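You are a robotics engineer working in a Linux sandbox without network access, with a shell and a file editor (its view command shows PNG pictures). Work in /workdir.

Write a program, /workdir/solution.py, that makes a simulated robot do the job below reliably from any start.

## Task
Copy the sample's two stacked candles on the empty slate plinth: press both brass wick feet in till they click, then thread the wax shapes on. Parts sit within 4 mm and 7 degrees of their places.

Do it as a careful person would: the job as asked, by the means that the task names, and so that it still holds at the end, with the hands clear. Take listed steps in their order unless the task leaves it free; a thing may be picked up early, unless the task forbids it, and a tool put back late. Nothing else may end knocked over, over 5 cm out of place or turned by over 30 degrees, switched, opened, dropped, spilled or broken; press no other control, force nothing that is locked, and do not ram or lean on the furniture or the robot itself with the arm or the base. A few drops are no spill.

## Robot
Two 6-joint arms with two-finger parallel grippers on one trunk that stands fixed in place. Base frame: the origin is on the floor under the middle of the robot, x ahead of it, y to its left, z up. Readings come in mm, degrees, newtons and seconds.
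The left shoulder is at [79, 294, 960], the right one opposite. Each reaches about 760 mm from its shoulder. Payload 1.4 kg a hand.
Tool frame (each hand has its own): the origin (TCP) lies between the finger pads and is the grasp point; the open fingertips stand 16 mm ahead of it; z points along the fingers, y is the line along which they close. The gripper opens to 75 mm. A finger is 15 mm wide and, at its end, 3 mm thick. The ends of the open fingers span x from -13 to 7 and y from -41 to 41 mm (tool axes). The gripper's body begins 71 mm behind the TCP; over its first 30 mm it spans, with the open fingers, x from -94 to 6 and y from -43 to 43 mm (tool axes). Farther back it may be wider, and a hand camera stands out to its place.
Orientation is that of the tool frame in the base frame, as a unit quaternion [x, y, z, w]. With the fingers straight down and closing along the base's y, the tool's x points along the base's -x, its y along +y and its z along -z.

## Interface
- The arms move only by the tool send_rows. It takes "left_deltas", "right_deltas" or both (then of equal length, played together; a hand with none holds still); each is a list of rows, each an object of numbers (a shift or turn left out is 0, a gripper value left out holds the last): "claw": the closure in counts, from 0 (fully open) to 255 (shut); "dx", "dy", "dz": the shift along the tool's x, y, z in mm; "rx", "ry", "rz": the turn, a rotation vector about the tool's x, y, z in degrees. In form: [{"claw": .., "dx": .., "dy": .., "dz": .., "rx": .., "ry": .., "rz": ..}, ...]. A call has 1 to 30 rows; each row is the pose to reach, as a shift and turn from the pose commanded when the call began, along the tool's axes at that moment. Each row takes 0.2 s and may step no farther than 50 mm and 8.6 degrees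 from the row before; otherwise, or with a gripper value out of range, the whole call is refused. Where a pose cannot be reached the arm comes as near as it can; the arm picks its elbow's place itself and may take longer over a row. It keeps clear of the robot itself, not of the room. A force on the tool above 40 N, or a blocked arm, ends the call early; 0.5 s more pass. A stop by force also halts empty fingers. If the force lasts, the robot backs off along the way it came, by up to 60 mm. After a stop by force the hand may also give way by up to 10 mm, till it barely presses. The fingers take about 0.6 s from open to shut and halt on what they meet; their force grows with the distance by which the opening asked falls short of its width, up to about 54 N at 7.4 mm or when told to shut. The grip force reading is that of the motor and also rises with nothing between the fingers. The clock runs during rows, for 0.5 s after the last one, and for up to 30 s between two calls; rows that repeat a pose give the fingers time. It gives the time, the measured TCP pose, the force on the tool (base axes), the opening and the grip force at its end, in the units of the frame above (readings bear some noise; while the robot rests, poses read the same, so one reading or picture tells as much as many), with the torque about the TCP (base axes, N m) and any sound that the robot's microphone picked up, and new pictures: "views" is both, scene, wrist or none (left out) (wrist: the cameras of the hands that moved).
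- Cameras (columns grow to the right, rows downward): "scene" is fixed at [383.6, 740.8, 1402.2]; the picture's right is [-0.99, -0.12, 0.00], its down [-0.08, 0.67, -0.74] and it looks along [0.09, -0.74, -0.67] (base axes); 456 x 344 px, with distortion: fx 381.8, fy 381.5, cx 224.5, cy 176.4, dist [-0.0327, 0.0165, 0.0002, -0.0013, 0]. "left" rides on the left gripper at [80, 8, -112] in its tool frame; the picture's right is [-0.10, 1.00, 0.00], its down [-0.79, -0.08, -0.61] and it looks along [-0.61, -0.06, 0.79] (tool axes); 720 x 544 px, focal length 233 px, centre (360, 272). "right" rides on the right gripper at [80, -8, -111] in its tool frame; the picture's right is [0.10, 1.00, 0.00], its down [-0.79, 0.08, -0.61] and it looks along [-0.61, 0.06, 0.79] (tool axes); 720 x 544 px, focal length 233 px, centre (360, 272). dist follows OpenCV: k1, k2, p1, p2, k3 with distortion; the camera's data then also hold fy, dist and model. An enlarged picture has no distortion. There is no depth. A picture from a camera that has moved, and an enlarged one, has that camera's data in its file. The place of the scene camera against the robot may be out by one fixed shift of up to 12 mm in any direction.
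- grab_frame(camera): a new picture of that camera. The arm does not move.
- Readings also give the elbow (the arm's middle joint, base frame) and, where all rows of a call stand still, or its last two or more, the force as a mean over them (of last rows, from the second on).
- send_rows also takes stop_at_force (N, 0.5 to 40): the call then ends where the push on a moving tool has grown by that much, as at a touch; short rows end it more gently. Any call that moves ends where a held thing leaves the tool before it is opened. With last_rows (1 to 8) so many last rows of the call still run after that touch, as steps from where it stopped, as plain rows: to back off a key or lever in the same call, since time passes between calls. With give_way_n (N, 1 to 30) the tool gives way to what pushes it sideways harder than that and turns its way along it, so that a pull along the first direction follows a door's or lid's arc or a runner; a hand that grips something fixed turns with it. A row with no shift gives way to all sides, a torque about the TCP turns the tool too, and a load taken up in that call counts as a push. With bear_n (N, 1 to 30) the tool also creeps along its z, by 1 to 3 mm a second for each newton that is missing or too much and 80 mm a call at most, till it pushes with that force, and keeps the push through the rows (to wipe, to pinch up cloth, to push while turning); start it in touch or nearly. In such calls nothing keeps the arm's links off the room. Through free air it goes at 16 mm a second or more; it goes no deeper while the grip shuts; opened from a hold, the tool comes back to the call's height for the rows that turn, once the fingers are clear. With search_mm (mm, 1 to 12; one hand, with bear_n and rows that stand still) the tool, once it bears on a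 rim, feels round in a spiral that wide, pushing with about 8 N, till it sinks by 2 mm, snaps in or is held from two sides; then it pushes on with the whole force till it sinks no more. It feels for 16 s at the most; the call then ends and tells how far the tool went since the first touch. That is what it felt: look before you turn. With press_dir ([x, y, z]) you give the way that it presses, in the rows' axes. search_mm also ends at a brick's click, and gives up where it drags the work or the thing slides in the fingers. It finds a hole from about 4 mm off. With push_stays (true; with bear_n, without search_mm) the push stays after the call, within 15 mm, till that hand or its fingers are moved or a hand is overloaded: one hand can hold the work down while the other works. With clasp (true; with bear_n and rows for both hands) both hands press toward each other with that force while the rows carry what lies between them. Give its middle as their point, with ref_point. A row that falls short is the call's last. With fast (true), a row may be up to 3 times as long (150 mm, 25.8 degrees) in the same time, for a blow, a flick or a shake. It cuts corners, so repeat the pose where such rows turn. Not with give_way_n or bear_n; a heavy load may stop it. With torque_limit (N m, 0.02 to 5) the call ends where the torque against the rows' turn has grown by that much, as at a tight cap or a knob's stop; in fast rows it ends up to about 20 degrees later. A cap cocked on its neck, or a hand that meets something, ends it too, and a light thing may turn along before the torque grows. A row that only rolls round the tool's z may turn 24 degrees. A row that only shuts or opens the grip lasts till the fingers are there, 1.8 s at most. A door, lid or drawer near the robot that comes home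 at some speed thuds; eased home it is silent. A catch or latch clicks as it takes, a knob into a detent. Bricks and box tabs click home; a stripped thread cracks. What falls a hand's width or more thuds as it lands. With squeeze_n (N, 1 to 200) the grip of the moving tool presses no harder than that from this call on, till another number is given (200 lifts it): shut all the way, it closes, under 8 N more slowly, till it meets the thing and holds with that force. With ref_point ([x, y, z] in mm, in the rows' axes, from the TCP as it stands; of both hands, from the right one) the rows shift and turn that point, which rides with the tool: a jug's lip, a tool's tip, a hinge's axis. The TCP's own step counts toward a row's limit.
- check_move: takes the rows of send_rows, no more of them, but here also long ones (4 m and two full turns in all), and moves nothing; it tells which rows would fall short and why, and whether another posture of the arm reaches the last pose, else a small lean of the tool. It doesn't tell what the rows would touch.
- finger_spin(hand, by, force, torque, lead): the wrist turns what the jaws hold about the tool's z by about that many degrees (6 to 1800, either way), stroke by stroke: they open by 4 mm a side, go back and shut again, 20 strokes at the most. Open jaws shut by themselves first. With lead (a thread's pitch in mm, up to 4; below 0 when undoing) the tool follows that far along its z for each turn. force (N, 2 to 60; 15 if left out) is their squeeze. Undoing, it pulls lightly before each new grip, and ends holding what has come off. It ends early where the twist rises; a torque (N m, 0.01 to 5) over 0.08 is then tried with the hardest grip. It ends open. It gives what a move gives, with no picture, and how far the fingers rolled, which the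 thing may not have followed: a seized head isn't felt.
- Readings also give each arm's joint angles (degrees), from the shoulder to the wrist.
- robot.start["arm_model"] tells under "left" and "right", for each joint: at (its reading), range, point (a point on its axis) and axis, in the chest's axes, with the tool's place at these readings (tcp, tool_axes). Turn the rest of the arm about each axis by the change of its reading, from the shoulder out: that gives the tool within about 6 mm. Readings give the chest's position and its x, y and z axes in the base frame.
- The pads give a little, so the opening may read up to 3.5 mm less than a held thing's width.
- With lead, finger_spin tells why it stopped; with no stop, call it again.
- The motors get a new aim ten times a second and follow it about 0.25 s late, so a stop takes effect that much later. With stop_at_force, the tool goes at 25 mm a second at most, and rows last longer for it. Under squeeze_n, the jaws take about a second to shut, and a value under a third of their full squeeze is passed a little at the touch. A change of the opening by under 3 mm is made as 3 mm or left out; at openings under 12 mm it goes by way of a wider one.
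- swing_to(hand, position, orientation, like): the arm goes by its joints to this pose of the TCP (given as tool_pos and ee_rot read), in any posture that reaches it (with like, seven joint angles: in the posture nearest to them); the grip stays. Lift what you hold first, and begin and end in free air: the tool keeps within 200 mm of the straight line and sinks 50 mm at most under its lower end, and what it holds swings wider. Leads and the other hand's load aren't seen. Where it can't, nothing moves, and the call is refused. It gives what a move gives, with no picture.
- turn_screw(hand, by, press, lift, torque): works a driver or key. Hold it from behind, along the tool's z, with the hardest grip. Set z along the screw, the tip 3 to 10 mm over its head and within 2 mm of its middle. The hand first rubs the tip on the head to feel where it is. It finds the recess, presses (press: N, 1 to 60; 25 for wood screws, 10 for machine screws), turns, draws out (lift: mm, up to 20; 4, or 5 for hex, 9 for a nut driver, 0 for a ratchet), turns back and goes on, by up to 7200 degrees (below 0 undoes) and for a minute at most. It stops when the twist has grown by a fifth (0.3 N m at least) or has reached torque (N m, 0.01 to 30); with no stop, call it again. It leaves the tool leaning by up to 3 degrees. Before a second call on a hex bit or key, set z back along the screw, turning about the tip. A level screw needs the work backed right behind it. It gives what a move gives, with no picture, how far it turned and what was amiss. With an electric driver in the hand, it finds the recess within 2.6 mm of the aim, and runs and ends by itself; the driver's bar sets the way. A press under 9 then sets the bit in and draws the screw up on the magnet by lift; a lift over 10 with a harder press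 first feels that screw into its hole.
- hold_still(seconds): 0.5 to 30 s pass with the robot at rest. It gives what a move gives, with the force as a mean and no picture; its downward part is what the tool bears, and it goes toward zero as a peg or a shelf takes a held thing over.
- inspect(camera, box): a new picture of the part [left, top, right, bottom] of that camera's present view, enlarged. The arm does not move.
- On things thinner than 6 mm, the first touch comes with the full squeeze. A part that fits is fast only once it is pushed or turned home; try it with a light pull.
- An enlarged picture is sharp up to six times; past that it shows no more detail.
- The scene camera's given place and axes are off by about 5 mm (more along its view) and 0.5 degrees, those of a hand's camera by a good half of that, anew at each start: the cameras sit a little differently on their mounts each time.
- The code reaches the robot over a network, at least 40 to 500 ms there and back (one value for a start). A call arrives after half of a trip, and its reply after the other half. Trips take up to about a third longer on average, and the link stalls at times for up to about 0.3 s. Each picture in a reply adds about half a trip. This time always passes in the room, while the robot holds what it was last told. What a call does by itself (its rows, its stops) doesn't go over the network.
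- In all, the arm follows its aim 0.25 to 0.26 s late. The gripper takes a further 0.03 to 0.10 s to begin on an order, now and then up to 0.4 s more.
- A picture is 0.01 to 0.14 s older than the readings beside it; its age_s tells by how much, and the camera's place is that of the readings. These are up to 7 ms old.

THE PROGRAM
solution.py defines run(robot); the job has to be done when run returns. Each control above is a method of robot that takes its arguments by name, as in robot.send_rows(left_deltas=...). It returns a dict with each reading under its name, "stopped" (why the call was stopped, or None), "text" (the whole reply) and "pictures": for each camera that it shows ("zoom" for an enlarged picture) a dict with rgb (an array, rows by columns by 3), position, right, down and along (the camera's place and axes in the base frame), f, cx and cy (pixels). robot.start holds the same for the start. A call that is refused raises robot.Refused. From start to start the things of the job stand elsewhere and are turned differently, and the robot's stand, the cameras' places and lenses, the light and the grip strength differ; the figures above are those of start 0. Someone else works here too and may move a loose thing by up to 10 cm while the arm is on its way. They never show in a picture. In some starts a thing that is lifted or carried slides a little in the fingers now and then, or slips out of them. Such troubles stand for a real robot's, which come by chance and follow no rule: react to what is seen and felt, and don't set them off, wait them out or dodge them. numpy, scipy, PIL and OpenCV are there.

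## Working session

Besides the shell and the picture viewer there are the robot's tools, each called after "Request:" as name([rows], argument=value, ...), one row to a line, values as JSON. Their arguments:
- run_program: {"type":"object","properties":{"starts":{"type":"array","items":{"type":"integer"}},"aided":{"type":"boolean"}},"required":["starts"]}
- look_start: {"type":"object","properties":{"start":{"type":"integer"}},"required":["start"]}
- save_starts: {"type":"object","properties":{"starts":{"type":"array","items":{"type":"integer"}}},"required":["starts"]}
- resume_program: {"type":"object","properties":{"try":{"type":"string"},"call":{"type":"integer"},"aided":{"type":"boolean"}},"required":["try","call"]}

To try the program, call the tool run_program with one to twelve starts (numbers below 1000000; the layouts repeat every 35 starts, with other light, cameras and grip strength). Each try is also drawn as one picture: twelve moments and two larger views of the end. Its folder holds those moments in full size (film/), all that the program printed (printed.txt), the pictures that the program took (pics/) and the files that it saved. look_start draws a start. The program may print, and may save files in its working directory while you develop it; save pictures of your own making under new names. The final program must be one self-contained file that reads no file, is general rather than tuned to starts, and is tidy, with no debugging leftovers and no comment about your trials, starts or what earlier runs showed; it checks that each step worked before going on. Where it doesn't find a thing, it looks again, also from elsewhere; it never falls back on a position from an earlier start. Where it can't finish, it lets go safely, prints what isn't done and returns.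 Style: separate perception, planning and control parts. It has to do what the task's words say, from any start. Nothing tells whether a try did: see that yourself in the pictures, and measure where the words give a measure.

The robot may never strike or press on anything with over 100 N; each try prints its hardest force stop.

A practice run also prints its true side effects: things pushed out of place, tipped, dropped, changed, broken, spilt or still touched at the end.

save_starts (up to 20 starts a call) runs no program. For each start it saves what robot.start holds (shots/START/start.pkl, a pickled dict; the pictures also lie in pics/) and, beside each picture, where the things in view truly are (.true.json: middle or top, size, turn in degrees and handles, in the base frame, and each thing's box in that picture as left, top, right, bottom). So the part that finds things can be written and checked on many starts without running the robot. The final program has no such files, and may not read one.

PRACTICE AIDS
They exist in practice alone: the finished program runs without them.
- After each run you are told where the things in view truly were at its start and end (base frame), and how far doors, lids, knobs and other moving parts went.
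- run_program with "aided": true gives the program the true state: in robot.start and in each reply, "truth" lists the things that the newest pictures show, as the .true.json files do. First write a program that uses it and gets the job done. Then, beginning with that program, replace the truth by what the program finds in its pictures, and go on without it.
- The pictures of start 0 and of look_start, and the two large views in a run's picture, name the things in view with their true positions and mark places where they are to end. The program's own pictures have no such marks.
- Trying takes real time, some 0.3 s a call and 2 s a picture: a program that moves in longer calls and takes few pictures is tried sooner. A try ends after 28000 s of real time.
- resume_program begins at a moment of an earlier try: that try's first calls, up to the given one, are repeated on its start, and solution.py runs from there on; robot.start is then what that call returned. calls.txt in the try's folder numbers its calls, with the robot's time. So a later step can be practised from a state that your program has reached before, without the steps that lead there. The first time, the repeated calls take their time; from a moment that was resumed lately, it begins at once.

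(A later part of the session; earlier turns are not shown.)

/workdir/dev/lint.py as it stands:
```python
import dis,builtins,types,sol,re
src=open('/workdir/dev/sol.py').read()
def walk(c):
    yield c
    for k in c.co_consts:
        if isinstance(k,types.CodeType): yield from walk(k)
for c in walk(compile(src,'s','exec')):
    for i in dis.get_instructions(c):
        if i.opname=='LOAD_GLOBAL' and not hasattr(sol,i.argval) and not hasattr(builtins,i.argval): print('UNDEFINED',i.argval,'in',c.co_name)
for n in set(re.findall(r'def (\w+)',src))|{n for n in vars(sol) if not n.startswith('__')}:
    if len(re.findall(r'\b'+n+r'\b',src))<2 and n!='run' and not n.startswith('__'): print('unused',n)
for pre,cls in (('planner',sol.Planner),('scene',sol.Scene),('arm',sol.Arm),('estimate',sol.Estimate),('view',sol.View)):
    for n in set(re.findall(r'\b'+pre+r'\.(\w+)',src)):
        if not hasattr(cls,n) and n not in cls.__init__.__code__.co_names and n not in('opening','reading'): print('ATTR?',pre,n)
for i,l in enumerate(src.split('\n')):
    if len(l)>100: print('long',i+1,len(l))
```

View /tmp/last217.png

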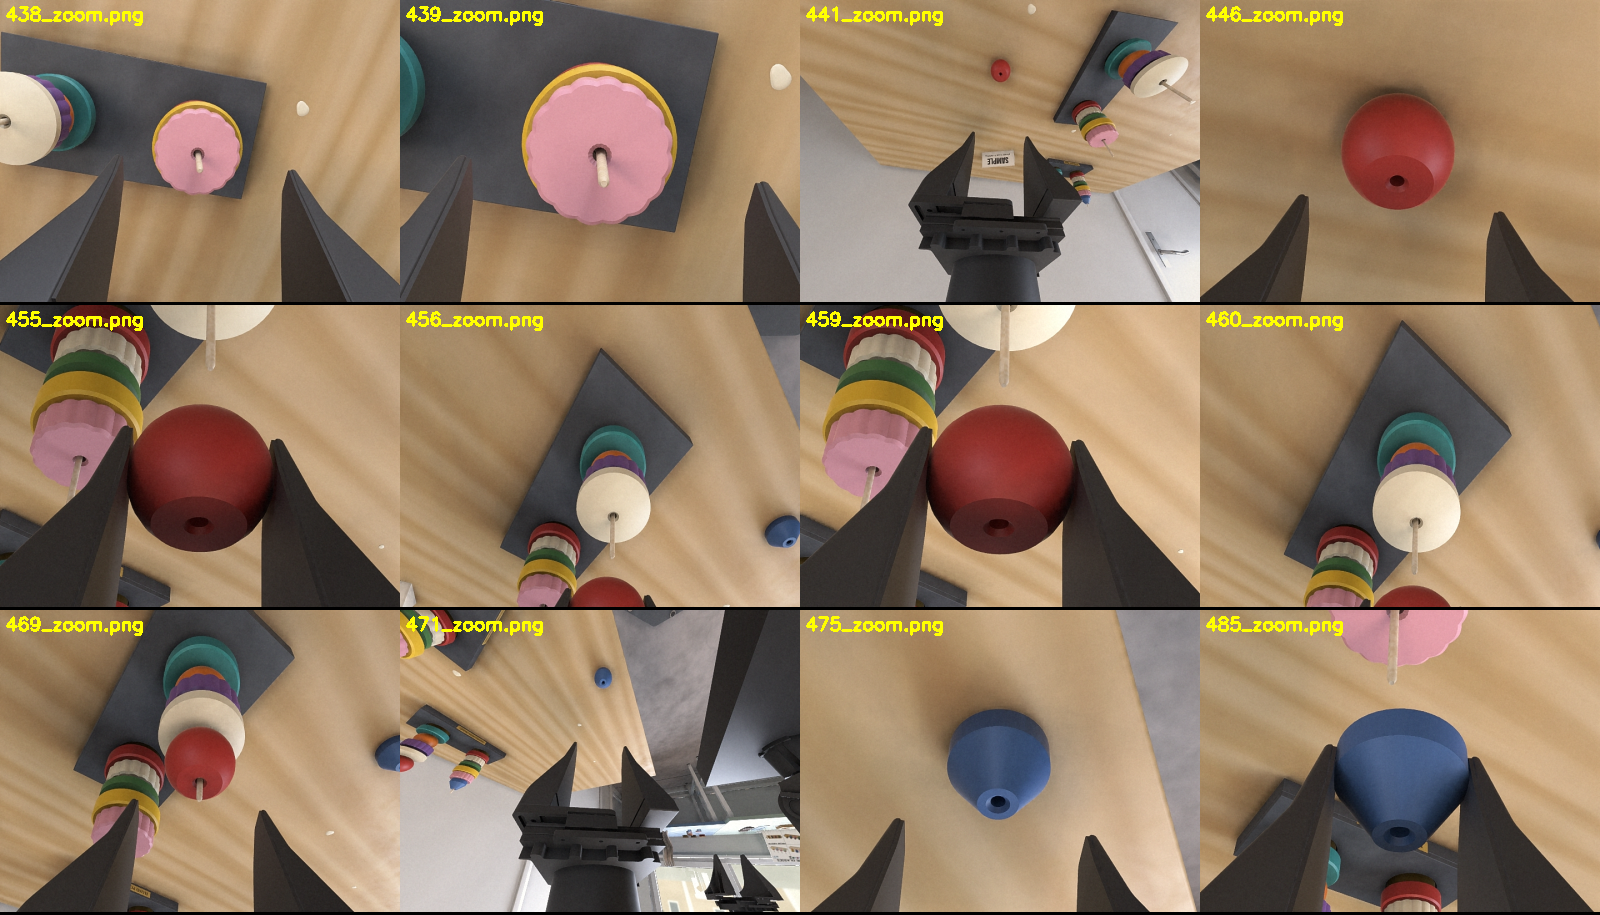

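```bash
cd /workdir; cat dev/build.sh; wc -l dev/w.py; cat dev/w.py | head -150; grep -n "settle(" solution.py
```

```text
#!/bin/bash
# usage: build.sh extra files appended
cd /workdir; cat src/[a-z]_*.py > solution.py; cp solution.py dev/sol.py; for f in "$@"; do cat dev/$f >> solution.py; done; python3 -m py_compile solution.py
cd dev; python3 lint.py
100 dev/w.py


import pickle as _pk, time as _tm, zlib as _zl, traceback as _tb, json as _js
np.set_printoptions(precision=1,suppress=True,linewidth=220)
class _Proxy:
    def __init__(s,r): s.r=r;s.start=r.start;s.Refused=r.Refused;s.n=0;s.t=0;s.truth=None;s.T={}
    def __getattr__(s,k):
        def f(**a):
            r=getattr(s.r,k)(**a);s.n+=1;s.t=r.get('t',s.t)
            if r.get('pictures'): s.truth=r.get('truth')
            if r.get('heard') or r.get('stopped'): _log('   HEARD',r.get('heard'),r.get('stopped'))
            for l in r['text'].split('\n'):
                if 'out of reach' in l: _log('   TEXT',l)
            return r
        return f
_L=[];_S={};_G={}
def _log(*a): _L.append(f"{_G['p'].n:4d} {_G['p'].t:6.1f} "+' '.join(map(str,a)))
def _tn(t): return t['name'].replace(' wax','').replace(' slate','').replace('finished ','')
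def _true(th):
    c=[t for t in _G['p'].truth or [] if _tn(t)==th.name]
    return min(c,key=lambda t:norm(np.array(t['centre'])[:2]-th.position[:2])) if c else None
def _wrap(cls,name,post=None,pre=None):
    f=getattr(cls,name)
    def g(self,*a,**k):
        c=pre(self,*a,**k) if pre else None
        r=f(self,*a,**k)
        if post: post(self,r,c,*a,**k)
        return r
    setattr(cls,name,g)
def _state(sc):
    e=sc.estimate;key=lambda k:k if isinstance(k,str) else sc.things.index(k)
    return _pk.dumps(dict(mounts=e.mounts,slots={key(k):v for k,v in e.slots.items()},mean=e.mean,cov=e.covariance,eye=e.last_eye,wood=sc.wood,votes={key(k):v for k,v in sc.plate_votes.items()},svotes={key(k):v for k,v in sc.shape_votes.items()},seen=np.packbits(sc.seen),expl=np.packbits(sc.explained),things=[(t.pose,t.state,t.seat) for t in sc.things]))
def _snap(kind):
    def pre(sc,shot,*a):
        d=dict(kind=kind,side=shot.side,joints=shot.joints.copy(),opening=shot.opening,pic={k:v for k,v in shot.picture.items() if k!='rgb'},truth=shot.truth,state=_state(sc),args=[sc.things.index(x) if isinstance(x,Thing) else x for x in a])
        _S[shot.n,kind]=d;return [(t.state,None if t.pose is None else t.position.copy()) for t in sc.things],_tm.process_time()
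    return pre
def _shot(a,r,c,*x,**k): r.n=_G['p'].n;r.truth=_G['p'].truth
def _obs(sc,r,c,shot):
    ch=[f"{t.name}:{s}>{t.state}@{t.position[:2]}" for t,(s,p) in zip(sc.things,c[0]) if s!=t.state or (s=='standing' and norm(p-t.position)>4)]
    _log(f'  look #{shot.n} {shot.side} f{shot.picture["f"]:.0f} n={len(r)}{" P" if sc.plinth in r else ""} {_tm.process_time()-c[1]:.1f}s',*ch)
def _gd(g):
    l=levelled(g);return f"lean {math.degrees(math.asin(l[0,2])):.1f} tcp {l[[0,2],3]} y {invert(g)[1,3]:.1f} roll {math.degrees(g[2,1]):.1f}"
_wrap(Arm,'shot',_shot)
_wrap(Setback,'__init__',lambda s,r,c,m:_log('SETBACK',m))
_wrap(Scene,'observe',_obs,_snap('observe'))
_wrap(Scene,'measure_grip',lambda s,r,c,shot,p,g:_log(f'  grip #{shot.n} w {shot.opening} was',_gd(g),'now',None if r is None else _gd(r)),_snap('grip'))
_wrap(Scene,'read_sample',lambda s,r,c,shot:_log(f'  read #{shot.n}',r,[p.name for p in sorted(s.wax,key=lambda p:tuple(p.seat))] if r else ''),_snap('read'))
_wrap(Scene,'calibrate_mount',lambda s,r,c,shot:_log('  mount',shot.side,r))
_wrap(Arm,'settle',lambda a,r,c,g,*x,**k:_log('  settle',_G['p'].n-c,(a.pose-g)[:3,3]),lambda *a,**k:_G['p'].n)
_wrap(Arm,'_send',lambda a,*x,**k:_G.setdefault('trace',[]).append(a.pose[:3,3]))
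_wrap(Arm,'settle',None,lambda a,g,*x,**k:_G.update(trace=[],goal=g))
_wrap(Blocked,'__init__',lambda *a:_log('  TRACE',*[t-_G['goal'][:3,3] for t in _G['trace']],_G['job'].arm.joints))
_wrap(Arm,'close',lambda a,r,c,*x:_log('  close',a.opening))
_wrap(Job,'height_over',lambda j,r,c,p:_log('  over',(j.arm.pose-p)[:3,3]) if '  over' not in _L[-1] or not _L[-1].startswith(f"{_G['p'].n:4d}") else 0)
_wrap(Job,'let_go',None,lambda j,pos,st:_log('  let go',(j.arm.pose-st.at(pos))[:3,3]))
_wrap(Job,'mount',None,lambda j,p:_log('== ',p.name))
def _hd(s): return round(math.degrees(math.atan2(-s.attitude[0,1],s.attitude[1,1])))
_wrap(Job,'stance_at',lambda j,r,c,s:_log(f'  stance h{_hd(r)} low {r.low:.0f} ease {r.ease:.2f}'))
_wrap(Planner,'resting_place',lambda s,r,c,*a:_log(f'  rest {r[0]} h{_hd(r[1])} tilt {lean_of(r[1].attitude):.0f} ease {r[1].ease:.2f} {_tm.process_time()-c:.1f}s'),lambda *a:_tm.process_time())
_wrap(Scene,'examine',lambda s,r,c,shot,p,spot:_log(f'  examine #{shot.n} {p.name} at {spot[:2]}',r,p.state,(p.position,round(lean_of(p.pose))) if r else '','true',[(t['centre'],t['tilt']) for t in shot.truth or [] if _tn(t)==p.name]),_snap('examine'))
_wrap(Planner,'inland',lambda s,r,c,sd,st,*a:_log('  inland',s.scene.from_edge([st[:3,3]]),(r[1]-r[0])[:2,3] if r else None))
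_wrap(Planner,'next_move',lambda s,r,c,p,*a:r[0] and _log(f'  plan {p.position[:2]} {r[0].side} h{_hd(r[0])} ease {r[0].ease:.2f}',_gd(r[0].grip),'via',r[1],f'{_tm.process_time()-c:.1f}s'),lambda *a:_tm.process_time())
def _fl(j,r,c,pose):
    T=[t for t in _G['p'].truth or [] if 'rosette' in t['name'] and 'sample' not in t['name']]
    t=min(T,key=lambda t:norm(np.array(t['centre'])-apply(pose,9*UP))) if T else None
    _log('  flutes',None if r is None else round(r,1),'true',t and round(math.remainder(t['yaw']-heading_of(pose),22.5),1),t and t['tilt'])
_wrap(Job,'flutes_at',_fl)
_wrap(Planner,'aligned',lambda s,r,c,p,st,f:_log(f'  aligned h{_hd(r)} ease {r.ease:.2f} off {math.remainder(heading_of(r.attitude)+f-heading_of(s.scene.seat_pose(p)),22.5):.0f} seat {p.seat_turn:.1f}'))
_wrap(Planner,'twist',lambda s,r,c,p,a:_log(f'  TWIST {a:.1f} {r.side} h{_hd(r)} low {r.low:.0f} ease {r.ease:.2f}',_gd(r.grip),f'{_tm.process_time()-c:.1f}s'),lambda *a:_tm.process_time())
_wrap(Scene,'_mistaken',lambda s,r,c,v,p,*a:r and _log('  MISTAKEN',p.name,p.position))
_wrap(Job,'__init__',lambda j,*a:_G.update(job=j))
_run=run
_ORDER=(['footed wick','red disc','cream rosette','green saucer','yellow disc','pink rosette','blue cone'],['footed wick','teal disc','orange ball','purple rosette','cream saucer','red ball'])
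def _check(p):
    T={}
    for c in ('scene','left','right'):
        for t in p.grab_frame(camera=c).get('truth') or []: T[t['name'],tuple(t['centre'])]=t
        if not T or len([t for t in T.values() if 'sample' not in t['name']])>=14: break
    T=list(T.values());pl=[t for t in T if 'plinth' in t['name']]
    if not pl: return 'no truth'
    P=shift(*pl[0]['centre'][:2],740)@turn(Z,pl[0]['yaw']);bad=[];ys=[];H={f'{c} {s.name}':s.height for c,s in WAX_SHAPES}
    for x,l in zip(SOCKETS,_ORDER):
        z=29
        for n in l:
            w=apply(P,(x,0,z+H[n]/2 if n in H else 86));z+=H.get(n,0)
            c=[(norm(w-t['centre']),t) for t in T if _tn(t)==n]
            if not c: bad.append(n+' unseen');continue
            d,t=min(c,key=lambda c:c[0])
            if d>3 or min(t['tilt'],180-t['tilt'] if 'cone' not in n else 999)>4 or (n not in H and t['centre'][2]>826): bad.append(f"{n} {t['centre']-w} tilt {t['tilt']}")
            if 'rosette' in n:
                ys.append(round(math.remainder(t['yaw']-pl[0]['yaw'],22.5)))
                if abs(ys[-1])>6: bad.append(n+' turned')
    return f'OK {ys}' if not bad else 'BAD '+'; '.join(bad)
def run(robot):
    p=_G['p']=_Proxy(robot);t0=_tm.process_time()
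    try: _run(p)
    except Exception: print(_tb.format_exc()[-150:]);_log(_tb.format_exc())
    m=f'RESULT {_check(p)} calls {p.n} t {p.t} cpu {_tm.process_time()-t0:.0f}';_log(m);print(m[:60])
    open('log.txt','w').write('\n'.join(_L)+'\n');_pk.dump(_S,open('snaps.pkl','wb'))
1799:    def settle(self, goal, pace=15, tolerance=1.0):
2033:        arm.settle(stance.at(part.position, stance.high), pace=25, tolerance=5)
2037:        arm.settle(stance.at(part.position, 12), tolerance=2)
2038:        arm.settle(stance.at(part.position), pace=6, tolerance=1.3)
2083:            self.arm.settle(stance.at(position, 30), pace=20, tolerance=2)
2125:        self.arm.settle(shift(z=rise) @ seated, pace=8, tolerance=0.8)
2162:        self.arm.settle(stance.at(part.position, stance.low), pace=8)
```

```bash
cd /workdir; sed -n 1690,2289p solution.py
```

```text
            spheres = [arm_spheres(side, pose, open_width(part, grip)), placed_spheres(pose, load)]
            gap = min(clearance(np.vstack(spheres), obstacles), off_body(pose))
            return gap > 25 and self.leeway(side, pose) > 2

        steps = lattice(range(-120, 121, 30), range(-120, 121, 30), (0,))
        room = np.minimum(self.scene.from_edge(start[:3, 3] + steps), ROLLING_ROOM)
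        for step in takewhile(np.any, steps[np.argsort(norm(steps) / 3 - room)]):
            if all(free(shift(*partway) @ start) for partway in np.linspace(0, step, 7)):
                return [start, shift(*step) @ start]
        return []

    def reachable(self, side, pose):
        """The pose nearest to a given one at which the joints are within their range."""
        joints = self.estimate.joints_at(side, pose)
        within = np.clip(joints, *JOINT_RANGE.T)
        if np.array_equal(joints, within):
            return pose
        joints[[1, 3]] -= (within[2] - joints[2]) / 2  # keeps the aim as the elbow bends
        return self.estimate.tool_pose(side, np.clip(joints, *JOINT_RANGE.T))

    def aloft(self, side, pose, hang=0.0):
        """A reachable pose raised until the hand and what hangs from it clear everything."""
        for _ in range(3):
            rise = max(CRUISE - min(underside(pose), pose[Z, 3] - hang), 0)
            pose = self.reachable(side, shift(z=rise) @ pose)
        return pose

    def route(self, side, start, goal, hang=0.0):
        """Poses that lead up from start and over everything to the place above goal."""
        first, last = (self.estimate.joints_at(side, self.aloft(side, pose, hang))
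                       for pose in (start, goal))
        count = 2 + math.ceil((abs(last - first) / (2.5, 2.5, 3, 4, 4, 4.5)).max())
        shares = (1 - np.cos(np.linspace(0, math.pi, count))) / 2
        poses = [self.estimate.tool_pose(side, first + (last - first) * share) for share in shares]
        return [self.aloft(side, pose, hang) for pose in poses]


# ======================================================================================
# Control
# ======================================================================================

ROW_SHIFT, ROW_TURN, MOST_ROWS = 45.0, 8.0, 30
HEADING_PLAY = 0.11  # backlash of the first joint, to either side
WIDE_BOX, FULL_BOX = [90, 0, 630, 408], [0, 0, 720, 544]
WAX_SQUEEZE, FULL_SQUEEZE = 10, 200


def pose_from(position, axes):
    pose = shift(*position)
    pose[:3, :3] = Rotation.from_matrix(np.transpose(axes)).as_matrix()
    return pose


def camera_reading(picture):
    return pose_from(picture["position"], [picture[axis] for axis in ("right", "down", "along")])


def camera_mount(start, side):
    """The pose of a hand's camera in its tool frame, as the robot gives it."""
    model = start["arm_model"][side]
    tool = pose_from(np.add(model["tcp"], start["chest position"]), model["tool_axes"])
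    return invert(tool) @ camera_reading(start["pictures"][side])


def subdivide(start, poses, pace):
    """Poses filled in so that no step is longer than pace or turns more than a row may."""
    path = []
    for before, pose in zip([start, *poses], poses):
        step = step_between(before, pose)
        count = max(math.ceil(max(norm(step[:3]) / pace, norm(step[3:]) / ROW_TURN)), 1)
        path += [nudged(before, step * (i + 1) / count) for i in range(count)]
    return path


class Ear:
    """Keeps count of the wick feet that are heard to click in and to pop out."""

    def __init__(self):
        self.latched = 0

    def listen(self, reply):
        sounds = reply.get("heard") or ""
        self.latched = max(self.latched + sounds.count("snap") - sounds.count("pop"), 0)


class Arm:
    """One arm with its gripper and camera, moved in true poses."""

    def __init__(self, robot, side, estimate, ear):
        self.robot, self.side, self.estimate, self.ear = robot, side, estimate, ear
        self.focal = robot.start["pictures"][side]["f"]
        self.joints = None
        self._note(robot.start)
        self.aim = self.reading  # the pose last commanded, as the robot reads poses
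        self.trim = np.zeros(6)  # what the joints' aims need on top, against friction and load

    @property
    def pose(self):
        return self.estimate.tool_pose(self.side, self.joints)

    @property
    def camera(self):
        return self.estimate.camera_pose(self.side, self.pose)

    def follow(self, poses, pace=ROW_SHIFT, opening=None, force=0.0):
        """Go through poses, by at most pace mm a row, and come to rest at the last."""
        aims = [self._aim_for(pose, -force * UP) for pose in (*poses, poses[-1])]
        self._send(aims, pace, opening)

    def settle(self, goal, pace=15, tolerance=1.0):
        """Go to a pose, and correct until the TCP lies within tolerance of it."""

        def miss():
            return norm((goal - self.pose)[:3, 3] * (1, 1, 0.6))

        self.follow([goal], pace)
        allowance = 18  # to correct more would be to press on something
        for _ in range(6):
            if tolerance < miss() < allowance:
                allowance -= miss()
                self.trim += 0.45 * (self.estimate.joints_at(self.side, goal) - self.joints)
                self._send([self._aim_for(goal)])
        if miss() > tolerance + 2.7:
            self.trim[:] = 0
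            self.follow([self.pose])
            raise Blocked("something holds the hand back")

    def push(self, pose, forces):
        """Press down at a pose with one force after another."""
        self._send([self._aim_for(pose, -force * UP) for force in forces])

    def stir(self, pose, radius, force):
        """Rub once round a pose while pressing down."""
        angles = radius + np.linspace(0, math.tau, 13)
        ways = [*np.c_[np.cos(angles), np.sin(angles), 0 * angles], np.zeros(3), np.zeros(3)]
        self._send([self._aim_for(shift(*radius * way) @ pose, force * (0.4 * way - UP))
                    for way in ways], pace=6)

    def close(self, part):
        squeeze = FULL_SQUEEZE if part.shape is FOOT else WAX_SQUEEZE
        for _ in range(3):
            before = self.opening
            self._send([self.aim], opening=0, squeeze_n=squeeze)
            if before - self.opening < 1:
                break

    def open(self, opening):
        self._send([self.aim] * 3, opening=opening)

    def shot(self, box=WIDE_BOX):
        reply = self.robot.inspect(camera=self.side, box=box)
        picture = reply["pictures"]["zoom"]
        self.ear.listen(reply)
        self._note_reading(camera_reading(picture) @ invert(self.estimate.mounts[self.side]))
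        return Shot(self.side, self.joints, self.opening, picture)

    def box_round(self, points, margin):
        """The part of the camera's view that shows some points with margin mm round them."""
        local = apply(invert(self.camera), points)
        size, scales = np.array(FULL_BOX[2:]), self.focal / np.maximum(local[:, 2:], 10)
        low = np.clip(((local[:, :2] - margin) * scales).min(axis=0) + size / 2, 0, size)
        high = np.clip(((local[:, :2] + margin) * scales).max(axis=0) + size / 2, 0, size)
        half = size / 2 * np.clip(((high - low) / size).max(), 1 / 6, 1)
        middle = np.clip((low + high) / 2, half, size - half)
        return [round(edge) for edge in (*(middle - half), *(middle + half))]

    def _aim_for(self, pose, force=(0, 0, 0)):
        """The command under which the soft joints bring the TCP to a pose and exert a force."""
        joints = self.estimate.joints_at(self.side, pose)
        give = JOINT_GIVE + self.estimate[self.side][SAG]
        joints += self.trim + give * joint_torques(joints, force)
        return SHOULDER[self.side] @ joint_frames(joints)[-1]

    def _send(self, aims, pace=ROW_SHIFT, opening=None, **options):
        aims = subdivide(self.aim, aims, pace)
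        for first in range(0, len(aims), MOST_ROWS):
            rows = []
            for aim in aims[first:first + MOST_ROWS]:
                step = step_between(np.eye(4), invert(self.aim) @ aim)
                rows.append(dict(zip(("dx", "dy", "dz", "rx", "ry", "rz"), step.tolist())))
            if opening is not None:
                rows[0]["claw"] = round(255 * (1 - opening / FULL_OPENING))
            try:
                reply = self.robot.send_rows(**{f"{self.side}_deltas": rows}, **options)
            except self.robot.Refused as refusal:
                raise Setback(f"a move was refused: {refusal}") from refusal
            self._note(reply)
            self.aim = aim
            if reply["stopped"]:
                self.aim = self.reading
                raise Setback(reply["stopped"])
            if "out of reach" in reply["text"]:
                self._stay(reply)
                raise Setback("a pose was out of reach")

    def _stay(self, reply):
        """Command the pose that the arm has got to."""
        self.aim = self.reading
        with suppress(self.robot.Refused):
            self._note(self.robot.swing_to(
                hand=self.side, position=reply[f"{self.side}_tool_pos"],
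                orientation=reply[f"{self.side}_ee_rot"], like=reply[f"{self.side}_joint angles"]))

    def _note(self, reply):
        axes = Rotation.from_quat(reply[f"{self.side}_ee_rot"]).as_matrix().T
        self._note_reading(pose_from(reply[f"{self.side}_tool_pos"], axes))
        self.opening = reply[f"{self.side}_gripper_width"]
        self.ear.listen(reply)

    def _note_reading(self, reading):
        joints = joints_for(invert(SHOULDER[self.side]) @ reading)
        if self.joints is not None:
            joints[0] += np.clip(self.joints[0] - joints[0], -HEADING_PLAY, HEADING_PLAY)
        self.reading, self.joints = reading, joints


# ======================================================================================
# The job
# ======================================================================================

ATTEMPTS, TWISTS = 12, 4
PRESS_RAMP = np.array([0.3, 0.45, 0.6, 0.7, 0.8, 0.9, 1, 1, 1, 0.8, 0.6, 0.4, 0.2, 0, 0])
SEARCH_OFFSETS = ((0, 0), (-2.5, 0), (2.5, 0), (0, 2.5), (0, -2.5), (0, 0))
CREEP = 1.4  # how far a level hand gets ahead as it starts to bear on something
SLIDE_FORCE = 0.8  # N; a straight push keeps a shape from jamming on its wick
FLUTE_TOLERANCE = 3.0


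class Job:
    """Leads one arm at a time through the steps, while the other one is parked."""

    def __init__(self, robot):
        self.scene = Scene({side: camera_mount(robot.start, side) for side in SIDES})
        self.planner = Planner(self.scene)
        self.ear = Ear()
        self.arms = {side: Arm(robot, side, self.scene.estimate, self.ear) for side in SIDES}
        self.arm = self.arms["left"]
        self.load = self.grip = None  # the part in the hand, and the TCP's pose in its frame

    # Moving and looking

    def travel(self, side, pose, opening=None):
        """Bring a hand over everything to the place above a pose."""
        if side != self.arm.side:
            self.park()
            self.arm = self.arms[side]
        hang = self.grip[Z, 3] + self.load.height / 5 if self.load else 0.0
        self.arm.trim[:] = 0
        self.arm.follow(self.planner.route(side, self.arm.pose, pose, hang), opening=opening)

    def park(self):
        self.travel(self.arm.side, self.planner.posed(self.arm.side, PARKED))

    def visit(self, side, pose):
        """Bring a hand as near to a viewpoint as it gets."""
        with suppress(Setback):
            self.travel(side, pose)

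    def look(self, thing=None, margin=30):
        """Update the scene from the working hand's camera. Tells whether a thing was seen."""
        box = self.arm.box_round(apply(thing.pose, thing.cloud), margin) if thing else FULL_BOX
        if self.load:
            self.load.pose = self.arm.pose @ invert(self.grip)
        return thing in self.scene.observe(self.arm.shot(box))

    def examine(self, part, spot):
        return self.scene.examine(self.arm.shot(self.arm.box_round([spot], 65)), part, spot)

    def flutes_at(self, pose):
        shot = self.arm.shot(self.arm.box_round(apply(pose, ROSETTE.cloud), 25))
        return flute_turn(self.scene.view(shot), pose)

    def misturn(self, part):
        """How far a mounted rosette is turned from its seat, seen from here or from elsewhere."""
        for viewpoint in self.planner.broadsides(self.scene.plinth):
            error = self.flutes_at(self.scene.seat_pose(part))
            if error is not None:
                return error
            self.visit(*viewpoint)
            self.look(self.scene.plinth)
        part.state = "missing"
        raise Setback(f"the flutes of the {part.name} do not show")

    def find(self, thing):
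        """Look for a missing thing from here, and then from one place after another."""
        tour = self.planner.tour(self.arm.side, thing)
        while thing.state == "missing":
            shot = self.arm.shot(FULL_BOX)
            self.scene.observe(shot)
            if thing.state != "missing" or thing.shape and any(
                    self.examine(thing, spot) for spot in self.scene.leads(shot, thing)):
                return
            viewpoint = next(tour, None)
            if viewpoint is None:
                raise Unfinished(f"the {thing.name} is nowhere to be seen")
            self.visit(*viewpoint)

    def survey(self):
        """Map the table and calibrate both arms."""
        shots = []
        for side in ("right", "left"):
            calibrated = False
            for joints in SURVEY:
                self.visit(side, self.planner.posed(side, joints))
                shots.append(self.arm.shot())
                calibrated = calibrated or self.scene.calibrate_mount(shots[-1])
        self.scene.calibrate_arms(shots)
        for shot in shots:
            self.scene.observe(shot)

    def study(self, plinth):
        """Find out which way a plinth faces and, from the sample, where each part belongs."""
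        scene = self.scene
        self.find(plinth)
        unread = plinth is scene.sample
        for viewpoint in self.planner.broadsides(plinth):
            if scene.plate_votes[plinth] >= CERTAIN and not unread:
                return
            self.visit(*viewpoint)
            self.look(plinth)
            if unread and scene.plate_votes[plinth] >= CERTAIN:
                box = self.arm.box_round(scene.sample_axes(), 35)
                unread = not scene.read_sample(self.arm.shot(box))
        if scene.plate_votes[plinth] < CERTAIN / 2 or unread:
            raise Unfinished(f"the {plinth.name} cannot be made out")

    # Handling a part

    def take(self, part, stance):
        arm = self.arms[stance.side]
        state, middle, axis = part.state, part.middle, part.pose[:3, Z]

        def check_place(seen):
            if not seen:
                part.state = "missing"
            moved, tipped = norm(part.middle - middle), norm(part.pose[:3, Z] - axis)
            if part.state != state or moved > 12 or tipped > 0.5:
                raise Setback(f"the {part.name} is not where it was")

        self.travel(arm.side, self.planner.lookout(stance, part.position), stance.opening)
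        self.look()
        check_place(state != "fallen" or self.examine(part, part.middle))
        self.travel(arm.side, stance.at(part.position, stance.high))
        arm.settle(stance.at(part.position, stance.high), pace=25, tolerance=5)
        arm.follow([stance.at(part.position, 35)], pace=20)
        check_place(state == "fallen" or self.look(part) or self.look(part, 90)
                    or past_shelf(arm.camera[:3, 3], part.position) < part.shape.radius / 2)
        arm.settle(stance.at(part.position, 12), tolerance=2)
        arm.settle(stance.at(part.position), pace=6, tolerance=1.3)
        arm.close(part)
        self.load, self.grip, part.state = part, levelled(invert(part.pose) @ arm.pose), "held"
        self.check_load()
        lifted = shift(z=HOVER) @ arm.pose
        arm.follow([lifted, *self.planner.inland(arm.side, lifted, part, self.grip)], pace=12)
        self.check_load()

    def check_load(self):
        if not self.holding():
            raise Setback(f"the {self.load.name} is not in the hand")

    def holding(self):
        if pinches(self.load, self.grip):
            return 0.7 < self.arm.opening < 5
        return self.load.shape.radius < self.arm.opening < 2 * self.load.shape.radius + 3

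    def check_grip(self, stance):
        """See how the part now sits in the hand, and suit a stance to that."""
        self.check_load()
        part, arm = self.load, self.arm
        places = np.vstack([apply(arm.pose @ invert(grip), part.cloud)
                            for grip in slid_grips(part, self.grip)])
        seen = self.scene.measure_grip(arm.shot(arm.box_round(places, 14)), part, self.grip)
        if seen is not None:
            stance.grip = self.grip = reconciled(self.grip, levelled(seen))

    def let_go(self, position, stance):
        """Open the hand over a place and rise; the part counts as missing until it is seen."""
        part, self.load = self.load, None
        part.pose, part.state = shift(*position), "missing"
        self.arm.open(stance.opening)
        self.arm.follow([stance.at(position, stance.high)], pace=18)
        self.look(part, 60)

    def stance_at(self, site):
        stance = self.planner.stance(self.arm.side, self.load, self.grip, site)
        if stance is None:
            raise Setback(f"the hand cannot get there with the {self.load.name}")
        return stance

    def put_down(self, position, stance):
        self.travel(stance.side, stance.at(position, stance.high))
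        with suppress(Blocked):
            self.check_grip(stance)
            self.arm.settle(stance.at(position, 30), pace=20, tolerance=2)
            self.check_grip(stance)
            self.arm.follow([stance.at(position, -2)], pace=4)
        self.let_go(position, stance)

    def bring_over_seat(self):
        """Carry the load to the plinth, which is checked on the way. Gives the stance there."""
        plinth, part = self.scene.plinth, self.load
        for _ in range(3):
            site = self.planner.seat_site(part)
            stance = self.stance_at(site)
            self.travel(stance.side, self.planner.lookout(stance, site.position))
            self.check_grip(stance)
            if not self.look(plinth):
                self.look()
            self.check_plinth()
            if norm(self.scene.seat_of(part) - site.position) < 10:
                if part.shape is ROSETTE:
                    flutes = self.flutes_at(self.arm.pose @ invert(self.grip))
                    stance = self.planner.aligned(part, stance, flutes or 0.0)
                self.travel(stance.side, stance.at(site.position, stance.high))
                return stance
        raise Setback("the plinth keeps moving")

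    def check_plinth(self, near=True):
        if self.scene.plinth.state == "missing" or not near:
            raise Setback("the plinth is not where it was")

    def poise(self, stance, rise, offset):
        """Hold the load exactly over its seat. Gives the hand's pose for the seat itself."""
        for _ in range(3):
            seat = self.scene.seat_of(self.load)
            hover = self.planner.reachable(stance.side, stance.at(seat, rise + 20))
            self.arm.follow([hover], pace=15)
            self.check_grip(stance)
            self.look(self.scene.plinth, 10)
            moved = norm(self.scene.seat_of(self.load) - seat)
            self.check_plinth(moved < 20)
            if moved < 3:
                break
        aside = apply(stance.attitude, (offset[X] - CREEP * self.grip[X, Z], offset[Y], 0))
        seated = stance.at(self.scene.seat_of(self.load) + aside)
        self.arm.settle(shift(z=rise) @ seated, pace=8, tolerance=0.8)
        return seated

    def height_over(self, pose):
        return (self.arm.pose - pose)[Z, 3]

    def press_in(self, wick):
        """Set the held wick's foot into its socket and press it until it clicks."""
        stance, arm = self.bring_over_seat(), self.arm
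        for offset in SEARCH_OFFSETS:
            seated = self.poise(stance, 7.5, offset)
            arm.push(shift(z=4) @ seated, (0, 1, 2, 3, 3))
            for radius in (1.5, 3, 4.5, 6):
                if self.height_over(seated) > 2.2:
                    arm.stir(shift(z=3) @ seated, radius, 3)
            if self.height_over(seated) < 2.2 and self.press(len(self.mounted_wicks()) + 1):
                return self.let_go(self.scene.seat_of(wick), stance)
        raise Setback("a wick's foot did not click in")

    def press(self, wanted):
        """Press down on a pinched wick, harder each time, until so many feet have clicked in."""
        pose = self.arm.pose
        for force in PRESS_FORCES:
            with suppress(Setback):
                self.arm.push(pose, force * PRESS_RAMP)
            if self.ear.latched >= wanted:
                return True
        return False

    def mounted_wicks(self):
        return [wick for wick in self.scene.wicks if wick.state == "mounted"]

    def grasp_mounted(self, part, stance):
        self.travel(stance.side, self.planner.lookout(stance, part.position), stance.opening)
        self.look(self.scene.plinth)
        self.check_plinth()
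        self.travel(stance.side, stance.at(part.position, stance.high))
        self.arm.settle(stance.at(part.position, stance.low), pace=8)
        self.arm.close(part)

    def refasten(self):
        """Press the mounted wicks in again if one of them was heard to come out."""
        wicks, hand = self.mounted_wicks(), self.arm.pose[:3, 3]
        for wick in 3 * sorted(wicks, key=lambda wick: norm(wick.position - hand)):
            if self.ear.latched >= len(wicks):
                return
            stance = self.planner.pinch(wick)
            self.grasp_mounted(wick, stance)
            self.press(len(wicks))
            self.arm.open(stance.opening)
        if self.ear.latched < len(wicks):
            raise Unfinished("a wick's foot does not stay in")

    def thread(self, part):
        """Lower the held shape onto its wick."""
        stance, arm = self.bring_over_seat(), self.arm
        tip = free_wick(part)
        for offset in SEARCH_OFFSETS:
            seated = self.poise(stance, tip + 3.5, offset)
            entered = shift(z=tip - 12) @ seated
            arm.follow([entered], pace=3)
            for radius in (2, 3):
                if self.height_over(entered) > 5:
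                    arm.stir(entered, radius, SLIDE_FORCE / 2)
            if self.height_over(entered) < 5 and norm((arm.pose - seated)[:2, 3]) < 4.5:
                lowest = shift(z=max(tip - headroom(self.grip), 0) + 2) @ seated
                arm.follow([entered, lowest], pace=5, force=SLIDE_FORCE)
                return self.let_go(self.scene.seat_of(part), stance)
        raise Setback(f"the {part.name} did not go onto its wick")

    def twist(self, part, angle):
        """Turn a mounted shape on its wick."""
        stance = self.planner.twist(part, angle)
        self.grasp_mounted(part, stance)
        self.load, self.grip, part.state = part, stance.grip, "held"
        steps = [replace(stance, attitude=turn(Z, step) @ stance.attitude)
                 for step in np.linspace(0, angle, 8)]
        self.arm.follow([step.at(part.position, stance.low) for step in steps])
        self.let_go(part.position, steps[-1])

    def recover(self):
        """Empty the hand: put its part down upright, or note that it has fallen out."""
        part = self.load
        if part is None:
            return
        self.arm.close(part)
        if self.holding():
            return self.put_down(*self.planner.resting_place(self.arm.side, part, self.grip))
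        part.pose, part.state, self.load = shift(*self.arm.pose[:2, 3], TABLE), "missing", None
        self.arm.open(FULL_OPENING)

    def advance(self, part, stance, stop):
        """Take a part up and set it upright, pass it on by way of a stop, or put it on its seat."""
        fallen = part.state == "fallen"
        self.take(part, stance)
        if fallen:
            self.recover()
        elif stop is not None:
            self.put_down(stop, self.stance_at(self.planner.table_site(part, stop)))
        elif part.shape is FOOT:
            self.press_in(part)
        else:
            self.thread(part)

    def mount(self, part):
        """Bring a part to its seat, and see it there."""
        viewpoints = self.planner.tour(self.arm.side, part)
        for _ in range(ATTEMPTS):
            try:
                self.recover()
                for thing in (self.scene.plinth, part, *self.scene.wicks, *self.scene.wax):
                    self.find(thing)
                self.refasten()
                if part.state == "mounted":
                    return
                stance, stop = self.planner.next_move(part)
                if stance is None:
                    self.visit(*next(viewpoints))
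                    part.state = "missing"
                    raise Setback(f"no hand can take the {part.name} as it seems to lie")
                self.advance(part, stance, stop)
            except Setback as setback:
                print(f"Trying again: {setback}.")
        raise Unfinished(f"the {part.name} could not be brought to its place")

    def align(self, part):
        """See that a mounted rosette's flutes lie as in the sample, and turn it if they don't."""
        for _ in range(TWISTS):
            with suppress(Setback):
                error = self.misturn(part)
                if abs(error) < FLUTE_TOLERANCE:
                    return
                self.twist(part, -error)
            self.mount(part)
        print(f"The {part.name} may not be turned as in the sample.")

    def work(self):
        self.survey()
        self.study(self.scene.sample)
        self.study(self.scene.plinth)
        for wick in self.scene.wicks:
            self.find(wick)
        self.planner.assign_sockets()
        for part in self.scene.wicks + sorted(self.scene.wax, key=lambda part: part.seat[Z]):
            self.mount(part)
            if part.shape is ROSETTE:
                self.align(part)

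    def withdraw(self):
        """Put down what the hand may still hold, and bring it clear."""
        for _ in range(3):
            with suppress(Setback, Unfinished):
                self.recover()
                return self.park()


def run(robot):
    job = Job(robot)
    try:
        job.work()
    except (Setback, Unfinished) as reason:
        left = [part.name for part in job.scene.wicks + job.scene.wax if part.state != "mounted"]
        print(f"Not done, as {reason}. Not in place: {', '.join(left)}.")
    finally:
        job.withdraw()
```

```bash
cd /workdir; python3 - <<'E'
import cv2, glob, numpy as np
for s in (220,221):
    ims=[]
    for f in sorted(glob.glob(f'runs/041_start{s}/pics/*zoom.png'))[14:]:
        im=cv2.resize(cv2.imread(f),(140,106),interpolation=cv2.INTER_AREA)
        cv2.putText(im,f.split('/')[-1][:3],(2,12),0,0.45,(0,255,255),1)
        ims.append(im)
    while len(ims)%13: ims.append(np.zeros_like(ims[0]))
    m=np.vstack([np.hstack(ims[i:i+13]) for i in range(0,len(ims),13)])
    cv2.imwrite(f'/tmp/all{s}.png',m); print(m.shape)
E
```

```text
(954, 1820, 3)
(954, 1820, 3)
```

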